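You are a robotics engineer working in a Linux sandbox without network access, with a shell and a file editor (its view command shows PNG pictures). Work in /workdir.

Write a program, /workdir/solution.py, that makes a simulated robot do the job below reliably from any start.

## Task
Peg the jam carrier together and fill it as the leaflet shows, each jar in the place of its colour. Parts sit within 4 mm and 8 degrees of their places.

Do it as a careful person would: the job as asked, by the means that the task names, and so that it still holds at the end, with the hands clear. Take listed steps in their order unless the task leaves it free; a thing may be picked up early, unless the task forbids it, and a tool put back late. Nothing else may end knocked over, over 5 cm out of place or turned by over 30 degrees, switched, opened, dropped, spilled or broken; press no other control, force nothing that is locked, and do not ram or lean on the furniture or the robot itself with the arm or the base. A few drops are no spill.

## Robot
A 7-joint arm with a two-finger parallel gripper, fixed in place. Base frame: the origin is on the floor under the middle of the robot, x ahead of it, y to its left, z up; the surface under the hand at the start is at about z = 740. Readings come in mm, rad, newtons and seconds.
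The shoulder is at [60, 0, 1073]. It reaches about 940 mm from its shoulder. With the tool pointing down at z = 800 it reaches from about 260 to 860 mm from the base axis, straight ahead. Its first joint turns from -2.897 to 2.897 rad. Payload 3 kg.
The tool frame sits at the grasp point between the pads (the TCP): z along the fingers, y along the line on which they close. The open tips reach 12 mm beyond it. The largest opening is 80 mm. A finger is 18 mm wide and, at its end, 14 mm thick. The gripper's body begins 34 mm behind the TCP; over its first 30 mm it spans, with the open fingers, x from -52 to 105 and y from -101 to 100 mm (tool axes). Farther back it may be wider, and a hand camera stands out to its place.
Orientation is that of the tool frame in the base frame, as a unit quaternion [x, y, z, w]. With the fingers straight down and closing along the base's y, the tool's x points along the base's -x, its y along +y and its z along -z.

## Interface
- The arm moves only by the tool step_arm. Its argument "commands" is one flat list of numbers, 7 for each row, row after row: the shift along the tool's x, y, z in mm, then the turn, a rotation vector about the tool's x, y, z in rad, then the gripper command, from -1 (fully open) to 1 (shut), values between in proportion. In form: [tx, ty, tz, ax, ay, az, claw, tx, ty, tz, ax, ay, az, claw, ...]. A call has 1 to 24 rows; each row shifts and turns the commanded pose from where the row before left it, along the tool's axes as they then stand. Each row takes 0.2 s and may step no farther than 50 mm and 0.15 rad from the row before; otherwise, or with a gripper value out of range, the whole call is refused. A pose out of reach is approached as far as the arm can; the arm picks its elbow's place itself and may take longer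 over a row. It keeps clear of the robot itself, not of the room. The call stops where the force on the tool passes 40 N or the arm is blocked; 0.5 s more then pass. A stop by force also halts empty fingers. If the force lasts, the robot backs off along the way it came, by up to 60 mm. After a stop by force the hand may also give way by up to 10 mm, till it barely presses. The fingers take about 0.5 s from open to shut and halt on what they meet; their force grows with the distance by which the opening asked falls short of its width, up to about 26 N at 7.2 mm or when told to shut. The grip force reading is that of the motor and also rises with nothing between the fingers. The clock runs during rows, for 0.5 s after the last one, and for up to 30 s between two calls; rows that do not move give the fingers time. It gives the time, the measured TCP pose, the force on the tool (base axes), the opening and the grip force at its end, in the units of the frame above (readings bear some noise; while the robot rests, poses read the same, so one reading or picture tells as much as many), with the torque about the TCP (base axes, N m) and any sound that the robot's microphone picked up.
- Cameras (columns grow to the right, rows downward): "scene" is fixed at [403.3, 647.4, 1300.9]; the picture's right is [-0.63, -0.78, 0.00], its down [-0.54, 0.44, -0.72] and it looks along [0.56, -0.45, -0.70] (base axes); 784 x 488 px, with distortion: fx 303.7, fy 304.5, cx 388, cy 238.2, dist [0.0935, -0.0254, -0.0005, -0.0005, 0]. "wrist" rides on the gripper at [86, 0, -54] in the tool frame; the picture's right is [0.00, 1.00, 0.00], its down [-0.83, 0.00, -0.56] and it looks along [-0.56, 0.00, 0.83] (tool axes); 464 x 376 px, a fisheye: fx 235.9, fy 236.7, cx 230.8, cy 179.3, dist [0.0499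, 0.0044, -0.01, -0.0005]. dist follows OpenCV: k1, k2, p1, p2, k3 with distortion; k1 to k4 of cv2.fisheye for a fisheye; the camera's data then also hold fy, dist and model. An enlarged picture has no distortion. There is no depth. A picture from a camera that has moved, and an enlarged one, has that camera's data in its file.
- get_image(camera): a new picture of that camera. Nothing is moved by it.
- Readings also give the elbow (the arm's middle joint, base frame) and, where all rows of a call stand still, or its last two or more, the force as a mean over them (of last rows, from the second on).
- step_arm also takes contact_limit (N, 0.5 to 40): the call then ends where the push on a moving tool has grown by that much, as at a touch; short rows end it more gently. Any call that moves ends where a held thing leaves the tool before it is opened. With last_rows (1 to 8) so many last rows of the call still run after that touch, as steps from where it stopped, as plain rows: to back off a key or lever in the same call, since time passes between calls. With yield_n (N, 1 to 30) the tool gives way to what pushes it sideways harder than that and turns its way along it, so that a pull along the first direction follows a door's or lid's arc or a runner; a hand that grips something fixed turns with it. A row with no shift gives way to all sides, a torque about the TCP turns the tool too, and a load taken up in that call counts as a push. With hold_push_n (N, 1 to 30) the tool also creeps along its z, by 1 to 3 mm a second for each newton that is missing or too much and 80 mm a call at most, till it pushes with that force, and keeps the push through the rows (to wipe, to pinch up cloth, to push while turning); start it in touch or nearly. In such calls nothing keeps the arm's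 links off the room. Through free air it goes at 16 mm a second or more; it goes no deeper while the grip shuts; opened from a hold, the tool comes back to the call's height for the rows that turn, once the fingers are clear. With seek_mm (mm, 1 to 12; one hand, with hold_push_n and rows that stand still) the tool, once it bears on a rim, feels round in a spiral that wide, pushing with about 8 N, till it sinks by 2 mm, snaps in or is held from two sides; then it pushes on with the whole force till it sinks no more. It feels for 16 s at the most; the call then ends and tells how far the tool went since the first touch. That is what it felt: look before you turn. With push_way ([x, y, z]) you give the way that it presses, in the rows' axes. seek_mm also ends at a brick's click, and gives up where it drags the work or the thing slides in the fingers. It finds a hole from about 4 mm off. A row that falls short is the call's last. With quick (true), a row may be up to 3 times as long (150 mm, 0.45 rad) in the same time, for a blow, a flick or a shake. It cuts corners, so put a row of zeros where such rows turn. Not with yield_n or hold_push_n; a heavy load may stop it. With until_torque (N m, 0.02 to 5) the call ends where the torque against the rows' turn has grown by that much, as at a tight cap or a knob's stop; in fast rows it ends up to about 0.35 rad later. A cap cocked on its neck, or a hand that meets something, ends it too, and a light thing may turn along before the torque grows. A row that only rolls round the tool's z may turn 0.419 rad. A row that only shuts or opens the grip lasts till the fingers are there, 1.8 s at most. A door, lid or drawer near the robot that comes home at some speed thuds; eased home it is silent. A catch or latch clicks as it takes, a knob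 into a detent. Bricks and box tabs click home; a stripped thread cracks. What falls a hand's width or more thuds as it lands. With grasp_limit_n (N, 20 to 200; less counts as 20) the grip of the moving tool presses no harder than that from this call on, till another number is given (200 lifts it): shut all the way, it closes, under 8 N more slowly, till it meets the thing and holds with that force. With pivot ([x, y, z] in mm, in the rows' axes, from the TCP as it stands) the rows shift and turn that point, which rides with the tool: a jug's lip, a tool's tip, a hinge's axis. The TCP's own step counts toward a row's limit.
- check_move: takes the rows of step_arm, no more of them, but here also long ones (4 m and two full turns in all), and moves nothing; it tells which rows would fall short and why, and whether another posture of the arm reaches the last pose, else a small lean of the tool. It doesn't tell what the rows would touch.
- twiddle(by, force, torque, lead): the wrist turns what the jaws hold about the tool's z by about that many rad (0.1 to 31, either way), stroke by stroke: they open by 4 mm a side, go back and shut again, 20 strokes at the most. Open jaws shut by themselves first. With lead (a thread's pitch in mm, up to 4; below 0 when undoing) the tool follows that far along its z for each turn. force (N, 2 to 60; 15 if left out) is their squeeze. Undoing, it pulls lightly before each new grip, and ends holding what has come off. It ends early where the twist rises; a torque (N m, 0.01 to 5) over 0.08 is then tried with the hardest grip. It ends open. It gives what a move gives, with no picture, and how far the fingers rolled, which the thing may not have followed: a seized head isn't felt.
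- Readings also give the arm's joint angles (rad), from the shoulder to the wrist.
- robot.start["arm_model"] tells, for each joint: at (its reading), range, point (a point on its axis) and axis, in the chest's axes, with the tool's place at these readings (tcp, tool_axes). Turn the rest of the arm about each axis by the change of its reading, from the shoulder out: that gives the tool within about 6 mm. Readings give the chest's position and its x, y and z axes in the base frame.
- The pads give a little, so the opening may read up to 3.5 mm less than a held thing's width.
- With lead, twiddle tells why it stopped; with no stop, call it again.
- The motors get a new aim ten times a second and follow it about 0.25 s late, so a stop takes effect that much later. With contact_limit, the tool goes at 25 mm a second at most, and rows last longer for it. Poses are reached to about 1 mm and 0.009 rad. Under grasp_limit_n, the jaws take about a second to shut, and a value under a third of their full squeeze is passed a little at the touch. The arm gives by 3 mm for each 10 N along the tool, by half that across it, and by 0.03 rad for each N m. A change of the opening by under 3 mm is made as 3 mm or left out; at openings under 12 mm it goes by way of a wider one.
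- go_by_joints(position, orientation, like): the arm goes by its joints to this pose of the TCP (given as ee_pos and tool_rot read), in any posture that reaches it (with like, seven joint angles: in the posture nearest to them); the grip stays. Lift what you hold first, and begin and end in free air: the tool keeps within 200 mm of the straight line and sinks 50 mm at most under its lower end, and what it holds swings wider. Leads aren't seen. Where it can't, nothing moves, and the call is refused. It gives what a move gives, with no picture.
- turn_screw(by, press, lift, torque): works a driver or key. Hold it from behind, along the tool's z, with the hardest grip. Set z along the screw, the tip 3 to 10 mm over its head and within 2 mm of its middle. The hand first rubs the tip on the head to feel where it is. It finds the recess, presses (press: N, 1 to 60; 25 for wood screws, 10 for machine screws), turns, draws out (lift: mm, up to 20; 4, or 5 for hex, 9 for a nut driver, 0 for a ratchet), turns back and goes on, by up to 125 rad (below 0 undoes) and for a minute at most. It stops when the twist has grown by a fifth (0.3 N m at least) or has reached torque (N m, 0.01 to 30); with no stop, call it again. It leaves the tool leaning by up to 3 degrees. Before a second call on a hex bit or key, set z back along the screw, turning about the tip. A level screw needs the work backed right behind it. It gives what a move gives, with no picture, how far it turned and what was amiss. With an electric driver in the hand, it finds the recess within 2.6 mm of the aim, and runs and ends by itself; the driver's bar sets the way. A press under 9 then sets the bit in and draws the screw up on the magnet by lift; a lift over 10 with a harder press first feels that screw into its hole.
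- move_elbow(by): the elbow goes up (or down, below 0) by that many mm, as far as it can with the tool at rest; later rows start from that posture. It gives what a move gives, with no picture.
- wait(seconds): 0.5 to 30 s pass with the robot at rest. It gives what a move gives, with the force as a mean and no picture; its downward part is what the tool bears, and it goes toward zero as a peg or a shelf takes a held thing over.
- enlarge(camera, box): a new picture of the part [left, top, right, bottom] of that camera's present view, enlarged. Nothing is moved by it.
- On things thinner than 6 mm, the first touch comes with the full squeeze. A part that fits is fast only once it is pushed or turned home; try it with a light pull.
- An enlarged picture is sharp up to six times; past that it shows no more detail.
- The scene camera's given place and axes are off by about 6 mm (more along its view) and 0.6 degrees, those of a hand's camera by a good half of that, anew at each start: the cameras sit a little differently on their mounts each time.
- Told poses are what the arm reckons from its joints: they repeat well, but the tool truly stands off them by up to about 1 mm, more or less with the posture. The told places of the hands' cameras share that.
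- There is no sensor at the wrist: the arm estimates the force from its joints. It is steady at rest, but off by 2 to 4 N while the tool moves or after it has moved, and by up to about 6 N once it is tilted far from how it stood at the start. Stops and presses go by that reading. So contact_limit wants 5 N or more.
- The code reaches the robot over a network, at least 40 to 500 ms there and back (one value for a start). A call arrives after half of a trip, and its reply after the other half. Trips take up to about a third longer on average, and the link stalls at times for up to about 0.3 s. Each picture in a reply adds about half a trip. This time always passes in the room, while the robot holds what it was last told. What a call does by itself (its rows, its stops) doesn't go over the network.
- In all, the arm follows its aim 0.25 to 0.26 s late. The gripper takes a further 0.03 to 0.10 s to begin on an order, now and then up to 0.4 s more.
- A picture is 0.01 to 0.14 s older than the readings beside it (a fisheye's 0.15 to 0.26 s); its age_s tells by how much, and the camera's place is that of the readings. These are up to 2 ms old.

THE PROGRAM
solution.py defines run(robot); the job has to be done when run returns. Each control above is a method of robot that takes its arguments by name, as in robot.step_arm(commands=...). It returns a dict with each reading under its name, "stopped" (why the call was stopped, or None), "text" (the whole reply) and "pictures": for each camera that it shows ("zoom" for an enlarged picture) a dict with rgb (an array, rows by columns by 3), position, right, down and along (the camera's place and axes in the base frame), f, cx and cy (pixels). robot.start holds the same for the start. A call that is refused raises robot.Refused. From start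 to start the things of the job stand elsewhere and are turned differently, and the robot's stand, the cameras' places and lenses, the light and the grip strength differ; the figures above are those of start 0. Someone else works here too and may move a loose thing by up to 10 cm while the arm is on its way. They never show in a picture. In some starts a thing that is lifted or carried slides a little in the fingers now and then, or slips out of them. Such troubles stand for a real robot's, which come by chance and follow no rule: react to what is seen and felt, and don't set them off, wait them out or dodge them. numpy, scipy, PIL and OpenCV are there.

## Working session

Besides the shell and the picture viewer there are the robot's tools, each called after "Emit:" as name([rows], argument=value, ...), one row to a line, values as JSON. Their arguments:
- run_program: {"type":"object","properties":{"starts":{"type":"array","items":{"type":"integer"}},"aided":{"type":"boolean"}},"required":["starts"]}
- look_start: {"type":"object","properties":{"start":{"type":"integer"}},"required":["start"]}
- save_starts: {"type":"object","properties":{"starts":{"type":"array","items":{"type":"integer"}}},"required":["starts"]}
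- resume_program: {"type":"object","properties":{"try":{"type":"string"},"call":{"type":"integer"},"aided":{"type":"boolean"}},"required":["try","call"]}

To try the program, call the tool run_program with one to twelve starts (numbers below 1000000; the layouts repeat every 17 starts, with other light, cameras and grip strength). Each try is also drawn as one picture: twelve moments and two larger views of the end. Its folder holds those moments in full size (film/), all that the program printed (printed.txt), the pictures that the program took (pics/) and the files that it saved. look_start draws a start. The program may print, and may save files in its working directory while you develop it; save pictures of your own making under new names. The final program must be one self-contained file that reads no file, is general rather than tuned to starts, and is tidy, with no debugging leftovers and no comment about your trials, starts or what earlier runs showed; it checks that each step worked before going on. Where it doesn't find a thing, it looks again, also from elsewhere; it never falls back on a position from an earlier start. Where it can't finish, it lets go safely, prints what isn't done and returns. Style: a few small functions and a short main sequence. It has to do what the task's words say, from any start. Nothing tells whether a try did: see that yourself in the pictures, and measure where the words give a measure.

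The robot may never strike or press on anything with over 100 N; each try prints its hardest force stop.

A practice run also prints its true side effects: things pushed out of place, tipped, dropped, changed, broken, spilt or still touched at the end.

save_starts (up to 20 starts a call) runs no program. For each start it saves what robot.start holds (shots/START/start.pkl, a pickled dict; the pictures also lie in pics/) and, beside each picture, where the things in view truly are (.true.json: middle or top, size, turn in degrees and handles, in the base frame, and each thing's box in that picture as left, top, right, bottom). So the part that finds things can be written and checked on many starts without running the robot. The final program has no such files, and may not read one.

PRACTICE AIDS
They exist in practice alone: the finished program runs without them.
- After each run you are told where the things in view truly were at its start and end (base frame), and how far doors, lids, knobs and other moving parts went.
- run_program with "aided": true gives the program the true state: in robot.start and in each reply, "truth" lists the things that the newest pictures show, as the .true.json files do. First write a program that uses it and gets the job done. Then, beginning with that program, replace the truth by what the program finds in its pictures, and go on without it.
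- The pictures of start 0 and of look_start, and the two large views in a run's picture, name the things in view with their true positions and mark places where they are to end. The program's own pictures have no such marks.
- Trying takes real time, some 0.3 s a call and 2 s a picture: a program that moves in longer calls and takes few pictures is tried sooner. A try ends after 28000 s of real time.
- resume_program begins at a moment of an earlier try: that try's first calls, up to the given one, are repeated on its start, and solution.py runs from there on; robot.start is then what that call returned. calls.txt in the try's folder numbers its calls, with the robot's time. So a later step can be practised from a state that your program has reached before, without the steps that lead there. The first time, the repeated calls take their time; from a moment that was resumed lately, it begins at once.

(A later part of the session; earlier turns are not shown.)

```bash
cd /workdir/dev; cat p6_plan.py p7_look.py
```

```text
# ---------------------------------------------------------------- choosing grips and places

HOVER = 60.0
MARGINS = {TROUGHS: 0.5, RACKS: 1.5, BLOCKS: 1.5}
Option = namedtuple("Option", "cost place in_way")
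Plan = namedtuple("Plan", "cost start grip end in_way")


def lifting(place):
    return [shift(z=height) @ place for height in (HOVER, 25, 0)]


def entering(kind, seat):
    """The poses of a part on its route to a seat, and those that the hand takes as it leaves."""
    path = [blend(a, b, share) for a, b in zip(kind.route, kind.route[1:])
            for share in np.linspace(0, 1, int(norm((a - b)[:3, 3]) / 28) + 1, endpoint=False)]
    return [seat @ way for way in path] + lifting(seat)


def rate(cell, grips, paths, things, movable=()):
    """For each grip, the best of the paths: its cost, where it ends and the things in the hand's way."""
    paths, options = np.array(paths), []
    fixed = np.array([thing not in movable for thing in things] + [True])
    margins = np.array([MARGINS.get(thing.kind, 5) for thing in things] + [0.8])
    tools = np.array([paths @ grip.pose for grip in grips])
    joints, strains = cell.arm.kinematics.solve(tools.reshape(-1, 4, 4))
    joints, strains = joints.reshape(tools.shape[:3] + (7,)), strains.reshape(tools.shape[:3]).max(2)
    for grip, ways, postures, strain in zip(grips, tools, joints, strains):
        best = Option(np.inf, None, [])
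        for k in np.argsort(strain):
            if strain[k] < best.cost:
                spare = cell.room(ways[k], postures[k], grip.width + GAPE, things, 20.0).min(0) - margins
                in_way = [thing for thing, room in zip(things, spare) if room <= 0]
                cost = strain[k] + 1.5 * (1 - np.clip(spare[:-1], 0, 15).min(initial=15) / 15) ** 2 + 3 * len(in_way)
                if (spare[fixed] > 0).all() and cost < best.cost:
                    best = Option(cost, paths[k, -1], in_way)
        options.append(best)
    return options


def rate_lifting(cell, thing, place, things, movable=()):
    """Rates the grips by which a thing is taken from a pose or put there; one in the hand keeps its grip."""
    grips = [cell.pinch] if thing is cell.held else thing.kind.grips
    return rate(cell, grips, [lifting(place @ spin) for spin in thing.kind.turns], things, movable)


def cheapest(grips, takes, puts):
    """The best plan to take a part and to put it somewhere in one and the same grip."""
    return min((Plan(grip.cost + take.cost + put.cost, take.place, grip, put.place, take.in_way + put.in_way)
                for grip, take, put in zip(grips, takes, puts)), key=lambda plan: plan.cost)


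def free_spots(cell, thing, rest):
    """Poses on open table, clear of the carrier's site and easy to reach, the best first."""
    kind, shoulder = thing.kind, cell.arm.kinematics.shoulder[:2]
    yaws = np.arange(0, 2 * np.pi / (len(kind.turns) if rest[2, 2] > 0.5 else 1), np.pi / 8 if kind is HANDLES else np.pi / 4)
    places = np.array([on_table(*spot, bearing(spot - shoulder) + yaw) @ rest for yaw in yaws
                       for spot in (cell.site.pose[:3, 3] + slides(700, 35))[:, :2]
                       if 320 < norm(spot - shoulder) < 740])
    places = places[cell.overhang(kind.shape.corners, places) < 0]
    room = gaps(kind.shape, places, cell.others(thing) + [Thing(TROUGHS, cell.site.pose, ELBOW_ROOM)], 70.0)
    room = np.minimum(room[:, :-1].min(1), room[:, -1] + 25 * (room[:, -1] > 5))
    spots, room = places[:, :2, 3], np.minimum(room, 20 - cell.overhang(kind.shape.corners, places))
    merit = room - abs(norm(spots - shoulder, axis=1) - 500) / 8 - norm(spots - thing.middle[:2], axis=1) / 20
    for spot in cell.shunned:
        merit -= np.maximum(0, 180 - norm(spots - spot[:2], axis=1)) / 3
    return places[[k for k in np.argsort(-merit) if room[k] > 14]]


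def plan_aside(cell, thing, grips, takes, onward=None, drop=0.0):
    """A plan to put a thing on a free spot, in the handiest rest that it can be brought into, or None.

    Onward rates its grips for what is to follow from there.
    """
    things = cell.others(thing) + [cell.site]
    for rest in thing.kind.rests if min(take.cost for take in takes) < np.inf else ():
        plans, ratings = [], []
        for place in free_spots(cell, thing, rest)[:40]:
            ratings.append(rate_lifting(cell, thing, shift(z=drop) @ place, things))
            plan, sequel = cheapest(grips, takes, ratings[-1]), cheapest(grips, ratings[-1], onward or ratings[-1])
            plans += [plan._replace(cost=plan.cost + min(sequel.cost, 50))] if plan.cost < np.inf else []
            if sum(plan.cost < 50 for plan in plans) == 8:
                break
        if plans:
            return min(plans, key=lambda plan: plan.cost)
        onward = [min(options, key=lambda option: option.cost) for options in zip(*ratings)]
    return None


def footprint(cell, thing):
    """The point under a thing's middle on which it rests, with the axes of the nearest fixed thing."""
    fixed = [other for other in cell.others(thing) if other.kind in (TROUGHS, RACKS, BLOCKS, LEAFLETS)]
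    nearest = fixed[(gaps(thing.shape, thing.pose[None], fixed, 120.0)[0] - [25 * (f.kind is TROUGHS) for f in fixed]).argmin()]
    return pose((*thing.middle[:2], apply(thing.pose, thing.shape.corners)[:, 2].min()), nearest.pose[:3, :3])


def plan_scoop(cell, peg, movable):
    """A plan to take a peg that lies in a tight spot at any angle, so that it turns as the fingers shut; or None."""
    frame = inv(peg.pose) @ footprint(cell, peg)
    grips = [Grip(frame @ reach.pose, 46, reach.cost) for reach in REACHES]
    takes = rate(cell, grips, [lifting(peg.pose)], cell.others(peg), movable)
    plan = cheapest(grips, takes, [Option(2 * abs(grip.pose[2, 1]), None, []) for grip in grips])
    return plan if plan.cost < np.inf else None


def plan_push(cell, thing):
    """The tool's poses to push a thing with the shut fingers to where it can be gripped, and its end pose."""
    things, foot = cell.others(thing), footprint(cell, thing)
    loose = [other for other in things if other.kind in LOOSE]
    frames, starts, reaches = [foot @ spin for spin in spins(12)], [], {}
    for frame in frames:
        points = apply(inv(frame) @ thing.pose, thing.shape.skin)
        starts.append(frame @ shift(points[abs(points[:, 1]) < 18, 0].min() - 22))
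    for far in (50, 100, 160):
        moves = np.array([[shift(*frame[:3, 0] * along) for along in np.linspace(0, far, far // 12)] for frame in frames])
        ends = moves[:, -1] @ thing.pose
        room = gaps(thing.shape, (moves @ thing.pose).reshape(-1, 4, 4), things, 120.0).reshape(12, far // 12, -1)
        free = (room > np.minimum(room[:, :1], 3) - 3).all((1, 2)) & (cell.overhang([thing.shape.middle], ends) < 0)
        for k in [k for k in np.argsort(-room[:, -1].min(1)) if free[k]]:
            if k not in reaches:
                options = rate(cell, REACHES, [lifting(starts[k])], cell.others())
                reaches[k] = [reach for reach, option in zip(REACHES, options) if option.cost < np.inf]
            if reaches[k] and min(take.cost for take in rate_lifting(cell, thing, ends[k], things, loose)) < np.inf:
                stroke = moves[k, ::-2][::-1] @ starts[k] @ shift(10)
                path = np.array([*lifting(starts[k]), *stroke, shift(z=HOVER) @ stroke[-1]])
                costs = [reach.cost + option.cost for reach, option in zip(reaches[k], rate(cell, reaches[k], [path], things))]
                if min(costs) < np.inf:
                    return path @ reaches[k][np.argmin(costs)].pose, ends[k]
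    raise Trouble(f"I find no way to shift the {thing.kind.name}")


def choose_site(cell):
    """Where to build: at the trough, or as near as gives the arm reach and room at both ends."""
    start, shoulder = cell.carrier.pose, cell.arm.kinematics.shoulder[:2]
    places = np.array([start] + [on_table(*spot, bearing(spot - shoulder) + rad(yaw - 90)) for yaw in (-14, -7, 0, 7, 14)
                                 for spot in (start[:3, 3] + slides(220, 20))[:, :2]])
    spots = places[:, :2, 3] - shoulder
    askew = abs(wrap(bearing(places[:, :2, 0].T) + np.pi / 2 - bearing(spots.T)))
    off = abs(norm(spots, axis=1) - 520)
    costs = 2.0 * (np.arange(len(places)) > 0) + norm((places - start)[:, :2, 3], axis=1) / 200 + askew + off / 150
    good = (askew < rad(24)) & (off < 125) & (cell.overhang(FOOTING.corners, places) < 0)
    places, costs, things = places[good], costs[good], cell.others(cell.carrier)
    loose = np.array([thing.kind in LOOSE for thing in things])
    footing, elbow = (gaps(shape, places, things, 10.0) for shape in (FOOTING, ELBOW_ROOM))
    costs += (footing[:, loose] < 6).sum(1) + 0.4 * (elbow[:, loose] < 4).sum(1)
    costs[np.minimum(footing[:, ~loose] - 4, elbow[:, ~loose]).min(1) <= 0] = np.inf
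    if costs.min(initial=np.inf) == np.inf:
        raise Trouble("there is no room to build the carrier")
    return Thing(TROUGHS, places[costs.argmin()], FINISHED)


def obstructs(cell, thing):
    """Whether a loose thing stands on the site, or so near it that it could not be taken later."""
    if gaps(FOOTING, cell.site.pose[None], [thing])[0, 0] < 6:
        return True
    return norm(thing.middle - cell.site.middle) < 330 and \
        min(take.cost for take in rate_lifting(cell, thing, thing.pose, [cell.site])) == np.inf


# ---------------------------------------------------------------- keeping track of things

SURE = 0.55
FIRM = (0.3, 0.3, 0.3, 0.003, 0.003, 0.003)
SLID = (3, 0.4, 3, 0.005, 0.1, 0.005)
ASKEW = (10, 10, 10, 0.2, 0.2, 0.2)


def refit(shape, place, views, blockers, guesses, moves, step, spreads=(STANDING, STANDING), frame=None, lead=0.08):
    """Fits a shape where it is expected and where a search puts it; the search has to do clearly better."""
    stay = fit(shape, place, views, blockers, spreads[0], frame)
    jump = max((fit(shape, guess, views, blockers, spreads[1], frame)
                for guess in search(shape, guesses, views, moves, step, blockers)[:2]), key=lambda found: found[1])
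    return jump if jump[1] > max(stay[1] + lead, SURE) else stay


def refit_standing(shape, place, views, blockers, radius=10):
    """Fits a shape that stands near a pose; a peg on the table may face any way."""
    step = radius / 7
    angles = [0] if shape is JAR else np.arange(-5, 6) * 1.4 * step / shape.radius
    if shape is PEG and place[2, 3] < TABLE + 1:
        angles = rad(np.arange(0, 180, 12))
    return refit(shape, place, views, blockers, yawed(place, angles), slides(radius, step), step)


def confirm(cell, thing, views, radius=10):
    """Corrects a standing thing's pose from pictures; returns whether they show it."""
    place, score = refit_standing(thing.shape, thing.pose, views, cell.blockers(thing), radius)
    if score > SURE:
        thing.pose = place
    return score > SURE


def refit_seated(kind, home, views, blockers):
    """Fits a part at its seat, free to lie off it where it has play."""
    moves = np.array(list(product(*[np.arange(-(play // 1.3), play // 1.3 + 1) * 1.3 for play in kind.play])))
    spread = (*kind.play / 2, 1e-5, 1e-5, 1e-5)
    return refit(kind.shape, home, views, blockers, [home], moves @ home[:3, :3].T, 1.3, (spread, spread), home)


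def detect(cell, chart, kind, count, shape=None):
    """Up to so many poses of upright things of a kind that the chart shows and that are not yet known."""
    shape, known, tries, found = shape or kind.shape, cell.others(), [], []
    for merit, place in chart.scan(shape, pose(), known, 2 * count + 4) if count else ():
        if views := [view for view in chart.views if view.shows(apply(place, shape.corners[::3])).any()]:
            place, score = refit_standing(shape, place, views, cell.blockers())
            tries.append((merit * score, place))
    for score, place in sorted(tries, key=lambda entry: -entry[0]):
        if score > 0.36 and len(found) < count and gaps(shape, place[None], known).min(initial=0) > -4:
            found.append(place)
            known.append(Thing(kind, place, shape))
    return found


def lid_colour(cell, jar, views):
    """Names an upright jar by the hue of its lid's coloured checks; keeps its name if the lid does not show."""
    points = apply(jar.pose, slides(18, 2) + 66 * Z)
    pixels = np.concatenate([view.sample(view.rgb, view.project(points))[view.shows(points, cell.blockers(jar))]
                             for view in views])
    if len(pixels) < 100 or jar.pose[2, 2] < 0.9:
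        return jar.colour
    red, green, blue = pixels[pixels.min(1) <= np.median(pixels.min(1))].mean(0)
    hue = np.degrees(np.arctan2(np.sqrt(3) * (green - blue), 2 * red - green - blue))
    return "orange" if hue > 16.5 else "red" if hue > -20 else "purple"


def blue_bearing(cell):
    """The bearing of the blue end boards, from the scene camera's first picture, or None."""
    picture = cell.arm.robot.start["pictures"]["scene"]
    hue, saturation, value = cv2.split(cv2.cvtColor(cv2.GaussianBlur(picture["rgb"], (0, 0), 1), cv2.COLOR_RGB2HSV))
    pixels = np.argwhere((hue > 85) & (hue < 115) & (saturation > 50) & (value > 25))[:, ::-1]
    points = View(picture, cell.arm.tool, 0, SimpleNamespace(pose=pose())).at_height(pixels, 80)
    points = points[abs(norm(points[:, :2], axis=1) - 600) < 350]
    return bearing(np.median(points, 0) - cell.arm.kinematics.shoulder) if len(points) > 40 else None


def sweep(cell):
    """Takes pictures over the whole table, from other places each time."""
    arm, views = cell.arm, []
    out, slant, offset = ((385, 28, 0), (560, 14, 12), (470, 24, -8))[cell.sweeps % 3]
    ways = np.arange(-110, 111, 24) if cell.facing is None else np.degrees(cell.facing) + offset + np.arange(-48, 49, 24)
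    ways = rad(np.clip(ways, -110, 110))
    cell.sweeps += 1
    for way in ways if arm.joints[0] < ways.mean() else ways[::-1]:
        camera = on_table(*arm.kinematics.shoulder[:2], way) @ shift(out, 0, 420) @ turn(Y * -rad(slant)) @ DOWN @ QUARTER
        with suppress(Trouble):
            cell.travel(camera @ inv(arm.camera))
            views.append(arm.picture())
    return views


def chart_of(views):
    centres = np.array([view.at_height(view.centre, 0) for view in views])
    return Chart(views, (centres.min(0) + centres.max(0)) / 2, 760)


def find_trough(cell, views):
    """Finds the trough, and by it roughly how the wrist camera sits; returns whether it is there."""
    for _, place in chart_of(views).scan(TROUGH, pose(), [], 2):
        cell.arm.mount.pose = pose()
        showing = [view for view in views if view.shows(apply(place, TROUGH.corners)).mean() > 0.7]
        if showing:
            place, score = fit(TROUGH, calibrate(cell.arm.mount, TROUGH, place, showing), showing)
            toward_purple = heading(bearing(place[:3, 3] - cell.arm.kinematics.shoulder) - rad(135))
            cell.carrier = Thing(TROUGHS, place @ ENDS[int(place[:3, 0] @ toward_purple < 0)])
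            if score > SURE:
                return True
    return False


def find_fixtures(cell, views):
    """Finds the trough, the rack with its parts and the leaflet; returns whether all are there."""
    cell.things, shoulder = [], cell.arm.kinematics.shoulder
    if not find_trough(cell, views):
        return False
    cell.things = [cell.carrier]
    racks = detect(cell, chart_of(views), RACKS, 1, FULL_RACK)
    guesses = [on_table(*cell.carrier.middle[:2], bearing(cell.carrier.middle - shoulder) - np.pi / 2)
               @ shift(x, y) @ turn(Z * rad(yaw)) for x in (-200, 0, 200) for y in (120, 280) for yaw in range(-40, 41, 2)]
    leaflet = search(LEAFLET, guesses, views, slides(130, 7), 7, most=100)[0]
    leaflet, score = fit(LEAFLET, leaflet, views, reaches=(8, 6, 4, 3, 2))
    for rack in racks:
        cell.things += [Thing(RACKS, rack), *[Thing(kind, rack @ slot) for kind, slot in RACKED], Thing(LEAFLETS, leaflet)]
        cell.facing = bearing(apply(rack, (-62, 0, 0)) - shoulder) - rad(38)
    return bool(racks) and score > 0.4


def calibrate_camera(cell):
    """Looks at the trough from four sides, to learn how the wrist camera sits."""
    trough, views = cell.carrier, []
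    way = bearing(trough.middle - cell.arm.kinematics.shoulder)
    for side, distance, slant in ((0, 380, 20), (1.6, 330, 34), (-1.6, 330, 34), (0, 260, 10)):
        cell.look_at(trough.middle, distance, way + side * np.array([1, 0.7]), (slant, slant - 10, slant + 10))
        views.append(cell.arm.picture(apply(trough.pose, TROUGH.corners)))
    trough.pose = calibrate(cell.arm.mount, TROUGH, trough.pose, views)


def table_outline(cell, views):
    """The lines round what is safe to stand on: the table short of its edges, or at least what stands on it."""
    guesses = [cell.all(RACKS)[0].pose @ turn(Z * yaw) @ shift(330, 200) for yaw in rad(np.arange(-15, 16, 0.75))]
    table = search(TABLETOP, guesses, views, slides(130, 8), 8, cell.blockers(), 100)[0]
    table, score = fit(TABLETOP, table, views, cell.blockers(), reaches=(12, 8, 6, 4, 3))
    corners = [apply(thing.pose, thing.shape.corners) for thing in cell.others()]
    corners += [apply(table, TABLETOP.corners - 35 * np.sign(TABLETOP.corners))] if score > 0.4 else []
    return ConvexHull(np.concatenate(corners)[:, :2]).equations


def survey(cell):
    """Finds everything on the table; pegs that are hidden for now are marked as lost."""
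    blue, views = blue_bearing(cell), []
    cell.facing = None if blue is None else blue - rad(38)
    while not find_fixtures(cell, views := views + sweep(cell)):
        if cell.sweeps == 3:
            raise Trouble("I cannot find the trough, the rack and the leaflet")
        cell.facing = None if cell.sweeps == 2 else cell.facing
    calibrate_camera(cell)
    for thing in cell.others(cell.carrier):
        confirm(cell, thing, views)
    while True:
        chart = chart_of(views)
        for kind, count in ((BLOCKS, 1), (JARS, 6), (HANDLES, 1), (PEGS, 6)):
            cell.things += [Thing(kind, place) for place in detect(cell, chart, kind, count - len(cell.all(kind)))]
        if len(cell.all(JARS)) == 6 and cell.all(HANDLES) and (len(cell.all(PEGS)) == 6 or cell.sweeps > 1):
            break
        if cell.sweeps > 3:
            raise Trouble("I cannot find all the jars and the handle")
        views = views[-5:] + sweep(cell)
    for jar in cell.all(JARS):
        jar.colour = lid_colour(cell, jar, views)
    cell.outline = table_outline(cell, views)
    for _ in range(6 - len(cell.all(PEGS))):
        cell.things.append(Thing(PEGS, cell.all(RACKS)[0].pose))
        cell.things[-1].lost = True


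def look_around(cell, point, distance, ways, slants, show=None):
    """Pictures of a point from several bearings, as far as the arm gets there."""
    views = []
    for way in ways:
        with suppress(Trouble):
            cell.look_at(point, distance, way + np.array([0, 0.4, -0.4]), slants)
            views.append(cell.arm.picture(show))
    return views


def settle(shape, guesses, views, blockers):
    """The best fit, with its score, of a thing that lies about as one of the guesses: level or askew."""
    found = [(guesses[0], 0.0)]
    for guess in guesses:
        place, score = refit_standing(shape, guess, views, blockers, 20)
        askew, better = fit(shape, place, views, blockers, ASKEW, pose(apply(place, shape.middle)), (8, 6, 4, 3, 2, 1))
        found += [(place, score), (askew, better - 0.08)]
    return max((entry for entry in found if entry[1] == 0 or above_table(shape, entry[0][None])[0] > -2),
               key=lambda entry: entry[1])


def supports(cell):
    return cell.all(RACKS) + cell.all(BLOCKS)


def may_lie(cell, thing, place):
    """Whether a thing can be at a pose: over the table and in nothing else, though it may be in its rack."""
    solid = [other for other in cell.others() if thing.kind in LOOSE or other.kind is not RACKS]
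    return gaps(thing.shape, place[None], solid).min() > -2.5 and cell.overhang([thing.shape.middle], place[None]) < 40


def likely_places(cell, thing, chart):
    """Where a chart may show a lost thing, the likeliest first: upright or lying, on the table, rack or block."""
    shape, tall = thing.shape, cell.others(*supports(cell))
    guesses, found = [(0.7, thing.pose)], []
    for rest, level in product(thing.kind.rests, (0, 16, 26)):
        known = cell.others() if thing.kind in LOOSE and not level else tall
        guesses += [(merit, place) for merit, place in chart.scan(shape, shift(z=level) @ rest, known, 4)
                    if not level or abs(gaps(shape, place[None], supports(cell)).min()) < 5]
    blockers = [(other.shape, other.pose) for other in tall]
    for merit, guess in guesses:
        if views := [view for view in chart.views if view.shows(apply(guess, shape.corners), blockers).mean() > 0.5]:
            place, score = settle(shape, [guess], views, blockers)
            if may_lie(cell, thing, place):
                found.append((merit * score, place))
    return [place for _, place in sorted(found, key=lambda entry: -entry[0])]


def examine(cell, thing, place):
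    """Looks closely at where a lost thing may lie, perhaps end for end or rolled over; returns whether it does."""
    shape, middle = thing.shape, pose(apply(place, thing.shape.middle))
    ways = bearing(middle[:3, 3] - cell.arm.kinematics.shoulder) + np.array([0, 1.1, -1.1])
    views = look_around(cell, middle[:3, 3], 240 + 0.7 * shape.radius, ways, (30, 18, 42),
                        middle[:3, 3] + (shape.radius + 20) * np.vstack([np.eye(3), -np.eye(3)]))
    guesses = [middle @ end @ inv(middle) @ place @ roll for end in ENDS for roll in spins(4)[:1 + (shape is PEG)]]
    place, score = settle(shape, guesses, views, cell.blockers()) if views else (place, 0)
    if score > SURE and may_lie(cell, thing, place):
        thing.pose, thing.lost = place, False
    return not thing.lost


def refind(cell, thing):
    """Searches for a lost thing, first around where it was last and then over the whole table."""
    spot, tried = np.append(thing.middle[:2], TABLE), []
    ways = bearing(spot - cell.arm.kinematics.shoulder) + np.array([0, 1.3, -1.3])

    def is_new(place):
        return all(apart(thing.shape, place @ spin, other) > 10 for other in tried for spin in thing.kind.turns)

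    for nearby in (True, False, False):
        views = look_around(cell, spot, 300 + thing.shape.radius / 2, ways, (25, 15, 38)) if nearby else sweep(cell)
        places = views and likely_places(cell, thing, Chart(views, spot, 260) if nearby else chart_of(views))
        for place in islice(filter(is_new, places), 3):
            tried.append(place)
            if examine(cell, thing, place):
                return
    raise Trouble(f"I cannot find the {thing.kind.name}")


def locate(cell, thing):
    """Takes a close look at a thing, searches for it if it is not where it was, and returns it."""
    for _ in range(3):
        if thing.lost:
            refind(cell, thing)
        slants = (45, 35, 25) if thing.kind is PEGS else (30, 18, 42)
        cell.look_at(thing.middle, 250 + 0.6 * thing.shape.radius, slants=slants, subject=thing)
        views = [cell.arm.picture(apply(thing.pose, thing.shape.corners), 22)]
        thing.lost = not confirm(cell, thing, views)
        if not thing.lost:
            if thing.kind is JARS and thing.colour != (colour := lid_colour(cell, thing, views)):
                thing.colour = colour
                raise Trouble(f"that jar turns out to be {colour}")
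            return thing
    raise Trouble(f"I cannot make out the {thing.kind.name}")


def watch_hand(cell, view, path=None):
    """Corrects the grip for how the held part sits, and returns how well it shows.

    In free air, with a path ahead, it also looks for a long slide, and whether the hand can still follow that path.
    """
    part, tool = cell.held, view.tool
    if not cell.holds():
        raise Trouble(f"the {part.kind.name} has slipped out of the fingers")
    place, blockers = tool @ inv(cell.grip), cell.blockers(part)
    if path:
        step = 2.5 / norm(part.shape.corners - cell.grip[:3, 3], axis=1).max()
        guesses = [tool @ turn(Y * angle) @ inv(cell.grip) for angle in np.arange(-0.35, 0.35, step)]
        place, score = refit(part.shape, place, [view], blockers, guesses,
                             slides(28, 1.3, tool[:3, 0], tool[:3, 2]), 1.3, (FIRM, SLID), tool,
                             lead=0.17 if part.kind in (PEGS, JARS) else 0.07)
    else:
        place, score = fit(part.shape, place, [view], blockers, FIRM, tool)
    if score > SURE:
        part.pose, cell.grip = place, inv(place) @ tool
    slide = inv(cell.pinch.pose) @ cell.grip
    if path and (norm(slide[:3, 3]) > 4.5 or norm(rotvec(slide)) > 0.1):
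        cell.pinch = cell.pinch._replace(pose=cell.grip)
        if rate(cell, [cell.pinch], [path], cell.others(part))[0].cost == np.inf:
            raise Trouble(f"the {part.kind.name} has slid in the fingers")
    return score


def watch(cell, path=None):
    """Measures the held part and the carrier in one picture, and returns that picture."""
    carrier, arm = cell.carrier, cell.arm
    points = [apply(carrier.pose, carrier.shape.corners), [arm.tool[:3, 3]]]
    if cell.held:
        points.append(apply(arm.tool @ inv(cell.grip), cell.held.shape.corners))
    view = arm.picture(np.concatenate(points), 20)
    if cell.held and watch_hand(cell, view, path) < 0.4 and path:
        raise Trouble(f"I cannot see how the {cell.held.kind.name} sits in the fingers")
    place, score = refit_standing(carrier.shape, carrier.pose, [view], cell.blockers(carrier))
    if score < 0.7:
        place, score = refit_standing(carrier.shape, place, [view], cell.blockers(carrier), 30)
    if score < SURE:
        carrier.lost = True
        raise Trouble("the carrier is not where it was")
    carrier.pose = place
    return view
```

```bash
cd /workdir/dev; cat p8_main.py hooks.py
```

```text
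# ---------------------------------------------------------------- taking and putting down

def withdraw(cell):
    """Opens the fingers and takes them straight up."""
    arm = cell.arm
    if cell.held:
        cell.held.pose, cell.held = arm.tool @ inv(cell.grip), None
    cell.trail = []
    arm.jaws(cell.pinch.width + GAPE)
    arm.go(shift(z=20) @ arm.aim, pace=6)
    arm.go(shift(z=HOVER - 20) @ arm.aim)


def grasp(cell, thing, grip):
    """Hovers over a thing, makes sure that it is still there, and grips it."""
    arm, cell.pinch, cell.latest = cell.arm, grip, thing
    arm.jaws(grip.width + GAPE)
    cell.travel(shift(z=HOVER) @ thing.pose @ grip.pose)
    view = arm.picture(apply(thing.pose, thing.shape.corners), 20)
    place, score = fit(thing.shape, thing.pose, [view], cell.blockers(thing))
    if score < 0.5:
        raise Trouble(f"the {thing.kind.name} is not where it was")
    thing.pose = cell.origin = place
    arm.follow([shift(z=25) @ place @ grip.pose, place @ grip.pose], pace=10, contact_limit=8)
    arrived = norm((place @ grip.pose - arm.tool)[:3, 3]) < 3.5
    if not arrived or not 2 < arm.jaws(0) < grip.width + 8:
        withdraw(cell)
        raise Trouble(f"the fingers missed the {thing.kind.name}")
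    cell.held, cell.grip = thing, grip.pose


def pick(cell, thing, plan):
    thing.pose = plan.start
    grasp(cell, thing, plan.grip)
    cell.arm.go(shift(z=20) @ cell.arm.aim, pace=6)
    cell.arm.go(shift(z=HOVER - 20) @ cell.arm.aim, pace=15)


def put_down(cell, place):
    """Stands the held thing on the table; a spot where that fails is shunned next time."""
    arm, thing = cell.arm, cell.held
    cell.shunned.append(place[:3, 3])
    cell.travel(shift(z=HOVER + 20) @ place @ cell.grip)
    watch_hand(cell, arm.picture(), lifting(place))
    arm.follow([shift(z=height) @ place @ cell.grip for height in (HOVER, 5)], pace=10, contact_limit=8)
    if not cell.holds() or arm.tool[2, 3] > (place @ cell.grip)[2, 3] + 30:
        raise Trouble(f"the {thing.kind.name} did not come down")
    arm.follow([shift(z=-0.4) @ place @ cell.grip], pace=2, contact_limit=6)
    withdraw(cell)
    cell.shunned.pop()
    thing.pose = shift(z=-above_table(thing.shape, place[None])[0]) @ place


def push_out(cell, thing):
    """Pushes a thing that cannot be gripped where it is into the open, with the shut fingers."""
    arm, (path, end) = cell.arm, plan_push(cell, thing)
    arm.jaws(0)
    cell.travel(path[0])
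    if not arm.follow([path[2]], pace=10, contact_limit=8):
        arm.follow([path[-2]], pace=5, contact_limit=10)
        thing.pose = end
    arm.go(shift(z=HOVER) @ arm.aim, pace=15)


def topple(cell, handle):
    """Strokes a handle that lies on its edge over onto its face, with the shut fingers."""
    arm, face = cell.arm, on_table(*handle.middle[:2], bearing(handle.pose[:3, 0]))
    face = min((face @ end for end in ENDS), key=lambda end: norm(rotvec(inv(arm.aim) @ end @ DOWN)))
    arm.jaws(0)
    arm.lower(face @ shift(0, -26, 60) @ DOWN)
    arm.go(face @ shift(0, -26, 25) @ DOWN, face @ shift(0, -20, 25) @ DOWN, face @ shift(0, -2, 33) @ DOWN,
           face @ shift(0, -2, 40) @ DOWN, pace=4, contact_limit=10)
    arm.go(shift(z=HOVER) @ arm.aim)
    handle.pose = face @ shift(y=17)


def movable(cell, waiting):
    return [thing for thing in cell.things if thing.kind in LOOSE and thing not in waiting]


def lay_down(cell):
    """Puts the held thing on a free spot, however it sits in the fingers."""
    for drop in (0, 4, 12):
        if plan := plan_aside(cell, cell.held, [cell.pinch], [Option(0, None, [])], drop=drop):
            return put_down(cell, plan.end)
    raise Trouble(f"there is no room to put the {cell.held.kind.name} down")


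def set_aside(cell, thing, waiting=(), onward=None):
    """Puts a thing on a free spot, or first does so with a thing that is in the way of that."""
    cell.shunned += [other.middle for other in (thing, *waiting) if waiting]
    takes = rate_lifting(cell, thing, thing.pose, cell.others(thing), movable(cell, waiting))
    plan = plan_aside(cell, thing, thing.kind.grips, takes, onward)
    if not plan and thing.kind is PEGS:
        plan = plan_scoop(cell, thing, movable(cell, waiting))
    if not plan:
        return push_out(cell, thing)
    if plan.in_way:
        return set_aside(cell, locate(cell, plan.in_way[0]), (*waiting, thing))
    pick(cell, thing, plan)
    if plan.end is None:
        return lay_down(cell)
    put_down(cell, plan.end)
    if thing.kind is HANDLES and thing.pose[2, 2] < 0.5:
        topple(cell, thing)


def fetch(cell, thing, paths):
    """Picks a thing up in a grip that suits one of the paths, and returns where that path ends."""
    kind = thing.kind
    for _ in range(8):
        locate(cell, thing)
        things, loose = cell.others(thing), movable(cell, ())
        puts = rate(cell, kind.grips, paths, things, loose)
        plan = cheapest(kind.grips, rate_lifting(cell, thing, thing.pose, things, loose), puts)
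        if min(put.cost for put in puts) == np.inf:
            raise Trouble(f"the hand cannot get to the place of the {kind.name}")
        if plan.cost == np.inf:
            set_aside(cell, thing, onward=puts)
        elif plan.in_way:
            set_aside(cell, locate(cell, plan.in_way[0]), (thing,))
        else:
            pick(cell, thing, plan)
            return plan.end
    raise Trouble(f"I cannot get at the {kind.name}")


# ---------------------------------------------------------------- fitting parts in

def advance(cell, target):
    """Brings the held part to a pose in the carrier's frame, correcting by sight; returns whether it got there."""
    arm, part = cell.arm, cell.held
    for limit in (10, 16, 24):
        before = cell.carrier.pose
        stopped = arm.follow([before @ target @ cell.grip @ inv(arm.tool) @ arm.aim], pace=5, contact_limit=limit)
        watch(cell)
        miss = apart(part.shape, part.pose, cell.carrier.pose @ target)
        shoved = norm((cell.carrier.pose - before)[:3, 3]) > 3.5
        if miss < 1.2 + part.shape.radius / 250 or (stopped or shoved) and miss > 6:
            break
    return miss < 2.2 + part.shape.radius / 100


def enter(cell, last, target):
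    """One stage of the way in; where the part meets a rim, it feels round for the opening."""
    cell.trail.append(last)
    if advance(cell, target):
        return True
    for probe in cell.held.kind.probes:
        ways = [cell.carrier.pose @ way @ cell.grip for way in (last, last @ probe)]
        cell.arm.follow(ways, pace=5, contact_limit=20)
        if advance(cell, target @ probe):
            cell.grip = probe @ cell.grip
            return True
    return False


def back_out(cell):
    """Takes the held part back out of the carrier, the way it came; lets go of one that is stuck."""
    while cell.trail:
        if not advance(cell, cell.trail.pop()) and not cell.trail:
            if gaps(cell.held.shape, cell.held.pose[None], [cell.carrier])[0, 0] < 2:
                withdraw(cell)
                raise Trouble(f"the {cell.latest.kind.name} is stuck")


def insert(cell, seat):
    """Takes the held part along its route into a seat; where it sticks, backs out and aims afresh."""
    kind = cell.held.kind
    route = [seat @ way for way in kind.route]
    cell.travel(cell.carrier.pose @ route[0] @ cell.grip)
    for _ in range(2):
        watch(cell, entering(kind, cell.carrier.pose @ seat))
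        cell.arm.lower(cell.carrier.pose @ route[0] @ cell.grip)
        if all(enter(cell, *stage) for stage in zip(route, route[1:])):
            return
        back_out(cell)
    raise Trouble(f"the {kind.name} did not go in")


def off_seat(cell, part, seat):
    return norm(part.middle - apply(cell.carrier.pose @ seat, part.shape.middle))


def release(cell, seat):
    """Lets go of a part and checks that it stays in its seat; if it has shifted, grips it again and eases it home."""
    part = cell.held
    for _ in range(3):
        withdraw(cell)
        view = watch(cell)
        part.pose, score = refit_seated(part.kind, cell.carrier.pose @ seat, [view], cell.blockers(part))
        if score < SURE:
            part.pose = cell.carrier.pose @ seat
            locate(cell, part)
        if off_seat(cell, part, seat) < 2.8:
            return
        if score < SURE:
            break
        grasp(cell, part, cell.pinch)
        advance(cell, seat)
    raise Trouble(f"the {part.kind.name} does not stay in its place")


# ---------------------------------------------------------------- the job

ATTEMPTS = 12


def make_room(cell):
    """Clears a site on which the arm can work at both ends of the trough, and puts the trough there."""
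    cell.site = cell.site or choose_site(cell)
    while in_way := [thing for thing in movable(cell, ()) if not thing.lost and obstructs(cell, thing)]:
        set_aside(cell, locate(cell, max(in_way, key=lambda thing: thing.shape.bounds[1, 2])))
    if apart(TROUGH, cell.carrier.pose, cell.site.pose) > 5:
        put_down(cell, fetch(cell, cell.carrier, [lifting(cell.site.pose)]))
        cell.site.pose = locate(cell, cell.carrier).pose


def install(cell, kind, colour, seats):
    """One step of the leaflet: fetches a part of a kind, the one last handled or else the handiest, and seats it."""
    carrier, seat = cell.carrier, seats[0]

    def effort(thing):
        takes = rate_lifting(cell, thing, thing.pose, cell.others(thing), movable(cell, ()))
        return 99 * thing.lost + min(20, *(take.cost for take in takes)) + off_seat(cell, thing, seat) / 100

    if carrier.lost:
        locate(cell, carrier)
    if not (parts := [thing for thing in cell.all(kind) if thing.colour == colour]):
        for jar in cell.all(kind):
            locate(cell, jar)
        raise Trouble(f"I find no other {colour} jar")
    part = cell.latest if cell.latest in parts else min(parts, key=effort)
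    cell.site.pose = start = carrier.pose
    if off_seat(cell, part, seat) > 15 or off_seat(cell, locate(cell, part), seat) > 3:
        seat = inv(start) @ fetch(cell, part, [entering(kind, start @ seat) for seat in seats])
        insert(cell, seat)
        release(cell, seat)
    cell.things.remove(part)
    cell.seated.append((kind, seat))
    carrier.shape = joined([(carrier.shape, pose()), (kind.shape, seat)])


def recover(cell):
    """After a mishap: puts down what the hand holds, or finds what has slipped out of it."""
    arm, thing = cell.arm, cell.held
    if thing and arm.jaws(0) <= 2:
        fall = (arm.tool @ inv(cell.grip) - cell.origin)[:2, 3]
        thing.pose, thing.lost, cell.held, cell.trail = shift(*fall) @ cell.origin, True, None, []
        arm.go(shift(z=HOVER) @ arm.aim, pace=5, contact_limit=15)
        locate(cell, thing)
    elif thing:
        back_out(cell)
        lay_down(cell)


def review(cell):
    """Looks again at the carrier and at the loose things near the hand, in case one is not where it was."""
    near = [thing for thing in movable(cell, ()) if norm((thing.middle - cell.arm.tool[:3, 3])[:2]) < 300]
    for thing in [cell.carrier] + [thing for thing in near if not thing.lost]:
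        with suppress(Trouble):
            locate(cell, thing)


def persist(cell, step, *arguments):
    """Does a step, and tries it again after a mishap."""
    cell.shunned = []
    for attempt in range(1, ATTEMPTS + 1):
        try:
            recover(cell)
            if attempt % 3 == 0:
                review(cell)
            return step(cell, *arguments)
        except Trouble as trouble:
            if attempt == ATTEMPTS:
                raise
            print(f"{trouble}; trying again")


def inspect(cell):
    """A last look from both ends and from the front; returns the names of parts that are not in their seats."""
    carrier = cell.carrier
    views = look_around(cell, carrier.middle, 380, bearing(carrier.pose[:3, 0]) + rad([180, 0, 90]), (30, 20, 10),
                        apply(carrier.pose, carrier.shape.corners))
    if not views or not confirm(cell, carrier, views):
        raise Trouble("I cannot see the finished carrier")
    parts, amiss = [(kind.shape, carrier.pose @ seat) for kind, seat in cell.seated], []
    for k, (kind, seat) in enumerate(cell.seated):
        place, score = refit_seated(kind, carrier.pose @ seat, views, [(TROUGH, carrier.pose)] + parts[:k] + parts[k + 1:])
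        if score < 0.4 or off_seat(cell, Thing(kind, place), seat) > 4:
            amiss.append(kind.name)
    return amiss


def let_go(cell):
    """Puts a held thing down, on a free spot or else on what is under it, and lifts the hand clear."""
    arm = cell.arm
    with suppress(Trouble):
        if cell.holds():
            recover(cell)
    if cell.holds():
        height = above_table(cell.held.shape, (arm.aim @ inv(cell.grip))[None])[0]
        arm.follow([shift(z=-height) @ arm.aim], pace=5, contact_limit=6)
        arm.jaws(cell.pinch.width + GAPE)
    arm.follow([shift(z=max(0, TABLE + 300 - arm.aim[2, 3])) @ arm.aim], contact_limit=15)


def run(robot):
    cell = Cell(robot)
    try:
        survey(cell)
        persist(cell, make_room)
        for step in STEPS:
            persist(cell, install, *step)
        amiss = inspect(cell)
        print("Not seen in its place: " + ", ".join(amiss) if amiss else "The carrier is pegged together and filled.")
    except Trouble as trouble:
        left = [f"{colour} {kind.name}".strip() for kind, colour, _ in STEPS[len(cell.seated):]]
        print(f"{trouble}. Not done: {', '.join(left) or 'the last check'}.")
    let_go(cell)

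# ---- DEV ONLY: logging
G=globals(); T0=time.time(); CELL=[None]; NC=[0]; KINDS={k.name:k for k in (TROUGHS,BOARDS,JARS,HANDLES,RACKS,BLOCKS,LEAFLETS,SHORTS,LONGS,PEGS)}
LAST={}
import builtins
def log(*a): builtins.print(*a,file=open('log.txt','a'))
def print(*a,**k): log('!!',*a); builtins.print(LAST.get('n'),*a,flush=True)
def f1(a): return '['+' '.join('%.1f'%x for x in a)+']'
def hook(name,before=None,after=None):
    f=G[name]
    def g(*a,**k):
        s=before(*a,**k) if before else None
        r=f(*a,**k)
        if after: after(s,r,*a,**k)
        return r
    G[name]=g
def _fit(s,r,shape,place,views,*a,**k): LAST['v']=views[0]; LAST['fit']=r[1]
hook('fit',None,_fit)
def _refit(s,r,*a,**k): LAST['s']=r[1]; LAST['p']=r[0]
hook('refit',None,_refit)
def _confirm(s,r,cell,thing,views,*a):
    if len(views)==1: log('  look',thing.kind.name,thing.colour,f1(rel(s,LAST['p'])),'%.2f'%LAST['s'],'#%d'%draw(views[0],[(thing.shape,LAST['p'])],'look'))
hook('confirm',lambda c,t,*a:t.pose,_confirm)
hook('pick',lambda c,t,p:log('PICK',t.kind.name,t.colour,'grip',[*(g is p.grip for g in t.kind.grips),True].index(True),'cost %.1f'%p.cost,'at',f1(t.middle[:2]),'call',NC[0]))
def _grasped(s,r,cell,t,g): log('  hover %.2f'%LAST['fit'],f1(rel(s,t.pose)[[0,1,5]]),'#%d'%draw(LAST['v'],[(t.shape,t.pose)],'hover'),'\n  width %.1f'%cell.arm.width)
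hook('grasp',lambda c,t,g:t.pose,_grasped)
hook('push_out',lambda c,t:log('PUSH',t.kind.name,f1(t.middle[:2]),'call',NC[0]),lambda s,r,c,t:log('  dragged to',f1(t.middle[:2])))
hook('review',lambda c:log('REVIEW'))
hook('put_down',lambda c,p:log(' PUT at',f1(p[:2,3])))
def _wh2(cell,v,free=None):
    dump(cell,v); r=_WH(cell,v,free)
    if not free: LAST['s']=LAST['fit']
    LAST['hand']='hand %s %.2f'%(f1(rel(cell.grip,cell.pinch.pose)),LAST['s'])
    if sys._getframe(1).f_code.co_name!='watch': log('  ',LAST['hand'],'#%d'%draw(v,[(cell.held.shape,LAST['p'])],'hand'))
    return r
def dump(cell,v,**extra):
    pickle.dump(dict(**extra,view={k:x for k,x in v.__dict__.items() if k not in('tones','hand')},width=cell.arm.width,grip=cell.grip,pinch=cell.pinch and cell.pinch.pose,
        things=[(t.kind.name,t.pose,t.colour,t.lost) for t in cell.things],held=cell.things.index(cell.held) if cell.held else None,seated=list(LAST.get('seated',[])),truth=LAST.get('truth')),open('v%03d.pkl'%_n[0],'wb'))
_WH=watch_hand; watch_hand=_wh2
_W=watch
def watch(cell,*a):
    old=cell.carrier.pose; LAST['hand']=''
    try: v=_W(cell,*a)
    except Trouble: log('  carrier %.2f'%LAST['s'],'#%d'%draw(LAST['v'],[(cell.carrier.shape,old)],'bad')); raise
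    h=cell.held; r=cell.arm.reading
    log('  ',LAST['hand'],'car',f1(rel(old,cell.carrier.pose)[[0,1,5]]),'%.2f'%LAST['s'],'at',f1(rel(cell.carrier.pose@LAST['seat'],h.pose)) if h else '','F',f1(r['wrist_force']),'#%d'%draw(v,[(cell.carrier.shape,cell.carrier.pose)]+([(h.shape,h.pose)] if h else []),'watch'))
    if LAST.get('truth'): log('      ',truth_line(cell))
    return v
hook('insert',lambda c,seat,*a:LAST.update(seat=seat))
hook('back_out',lambda c:log('  BACK',len(c.trail)))
def _rs(s,r,kind,home,views,bl):
    if len(views)==1: log('  seated',f1(rel(home,r[0])[:3]),'%.2f'%r[1],'#%d'%draw(views[0],[(kind.shape,r[0])],'seated'))
    else: LAST.setdefault('insp',[]).append('%s(%.2f)'%(f1(rel(home,r[0])[:3]),r[1])); LAST['V']=views
hook('refit_seated',None,_rs)
hook('likely_places',None,lambda s,r,c,t,ch,*a:log('  likely',*[f1(apply(p,t.shape.middle)-TABLE*Z)+'u%.1f'%p[2,2] for p in r[:4]],'#%d'%draw(ch.views[0],[(t.shape,p) for p in r[:3]],'likely')))
def _settle(s,r,shape,g,views,bl):
    if len(g)>1: log('  examine %.2f'%r[1],f1(rel(pose(),r[0])),'#%d'%draw(views[0],[(shape,r[0])],'examine'),len(views),'call',NC[0])
hook('settle',None,_settle)
hook('refind',lambda c,t:log('REFIND',t.kind.name),lambda s,r,c,t:log('  found',f1(rel(pose(),t.pose))))
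hook('choose_site',None,lambda s,r,c:log('site',f1(rel(c.carrier.pose,r.pose))))
hook('survey',None,lambda s,r,c:log('survey',c.sweeps,[t.kind.name[:3]+t.colour[:1]+'?'*t.lost for t in c.things[7:]],'mount',f1(rel(pose(),c.arm.mount.pose))))
_F=Arm.follow
def _follow(self,*a,**k):
    r=_F(self,*a,**k)
    if r: log('  stop:',r[:90],f1(self.reading['wrist_force']),'call',NC[0])
    return r
Arm.follow=_follow
def save(cell,tag):
    a=cell.arm; cur={k:v for k,v in a.__dict__.items() if k not in('robot','kinematics','reading','lens')}; cur['mount']=a.mount.pose
    pickle.dump(dict(arm=cur,things=[(t.kind.name,t.pose,t.colour,t.lost) for t in cell.things],site=cell.site.pose if cell.site else None,
        rest={k:v for k,v in cell.__dict__.items() if k in('facing','sweeps','outline')},seated=list(LAST.get('seated',[])),call=NC[0],n=tag,
        clock=a.reading['clock'],start=LAST['start0']),open(f'state{tag}.pkl','wb'))
def find_state(start):
    import glob
    best=None
    for f in sorted(glob.glob('/workdir/runs/*/state*.pkl')):
        d=pickle.load(open(f,'rb')); e=norm(d['arm']['aim'][:3,3]-start['ee_pos'])+abs(d.get('clock',start['clock']+.5)-start['clock'])
        if e<3 and (best is None or e<=best[0]+1e-6): best=(e,f,d)
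    _,f,d=best; log('RESUME',f)
    d.setdefault('n',int(f.split('state')[-1][:-4]))
    if 'start' not in d: d['start']=pickle.load(open('/workdir/shots/%s/start.pkl'%f.split('_start')[1].split('/')[0].split('_')[0],'rb'))
    return d
def _survey(cell):
    d=LAST.get('resume')
    if not d: return _S(cell)
    a=cell.arm; a.reading=LAST['now']
    for k,v in d['arm'].items():
        if k=='mount': a.mount.pose=v
        else: setattr(a,k,v)
    for n,p,c,l in d['things']:
        t=Thing(KINDS[n],p); t.colour,t.lost=c,l; cell.things.append(t)
    cell.carrier=cell.things[0]; cell.__dict__.update(d['rest'])
    if d['site'] is not None: cell.site=Thing(TROUGHS,d['site'],FINISHED)
    LAST['seated']=list(d['seated'])
    for n,seat in d['seated']: restore(cell,KINDS[n],seat)
def restore(cell,kind,seat): cell.seated.append((kind,seat)); cell.carrier.shape=joined([(cell.carrier.shape,pose()),(kind.shape,seat)])
_S=survey; survey=_survey
_P=persist
def persist(cell,step,*a):
    n=LAST['n']=LAST.get('n',-1)+1
    if LAST.get('resume') and n<LAST['resume']['n']: return
    if n>=LAST.get('stop',99): raise SystemExit
    save(cell,n); log('== STEP',n,a[0].name if a and isinstance(a[0],Kind) else step.__name__,'call',NC[0],'real %d'%(time.time()-T0),'clock %d'%cell.arm.reading['clock'])
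    r=_P(cell,step,*a)
    if a and isinstance(a[0],Kind): LAST.setdefault('seated',[]).append((a[0].name,cell.seated[-1][1]))
    return r
def truth_line(cell):
    T=LAST.get('truth') or []; tr=[t for t in T if t['name']=='carrier trough']
    if not tr: return ''
    P=on_table(*tr[0]['centre'][:2],rad(tr[0]['yaw'])); C=cell.carrier.pose
    if P[:3,0]@C[:3,0]<0: P=P@ENDS[1]
    out='TRUE car '+f1(rel(C,P)[[0,1,5]])+' t%d'%tr[0]['tilt']; P=pose(P[:3,3],C[:3,:3])
    for t in T:
        q=apply(inv(P),t['centre'])
        if t is not tr[0] and abs(q[0])<170 and abs(q[1])<70 and ('jar' not in t['name']):
            out+=' %s%s y%d t%d'%(t['name'][:3],f1(q),(t['yaw']-np.degrees(bearing(C[:3,0]))+45)%90-45,t['tilt']) if not(t['name'].endswith('divider') or t['name']=='peg' and q[2]<60) or LAST['n']<16 else ''
    return out
hook('inspect',None,lambda s,r,c:log('INSPECT',*LAST['insp'],'#',[draw(v,[],'end') for v in LAST['V']]))
class Counting:
    def __init__(s,r):
        s.r=r; s.start=r.start; s.Refused=r.Refused
        if r.start['clock']>0:
            d=LAST['resume']=find_state(r.start); LAST['now']=r.start; s.start=d['start']; s.start['pictures']['wrist']['rgb']=np.zeros((376,464,3),np.uint8); NC[0]=d['call']
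        LAST['start0']=dict(s.start,pictures={k:dict(v,rgb=None) for k,v in s.start['pictures'].items()})
    def __getattr__(s,n):
        f=getattr(s.r,n)
        def g(**k):
            r=f(**k); NC[0]+=1
            if n=='enlarge': LAST['truth']=r.get('truth')
            return r
        return g
_RUN=run
def run(robot):
    try: _RUN(Counting(robot))
    except SystemExit: pass
    except Exception as e: traceback.print_exc(file=open('trace.txt','w')); print('EXC',repr(e)[:150],[f.name for f in traceback.extract_tb(e.__traceback__)][-7:])
    print('END real %d'%(time.time()-T0),'calls',NC[0])
```

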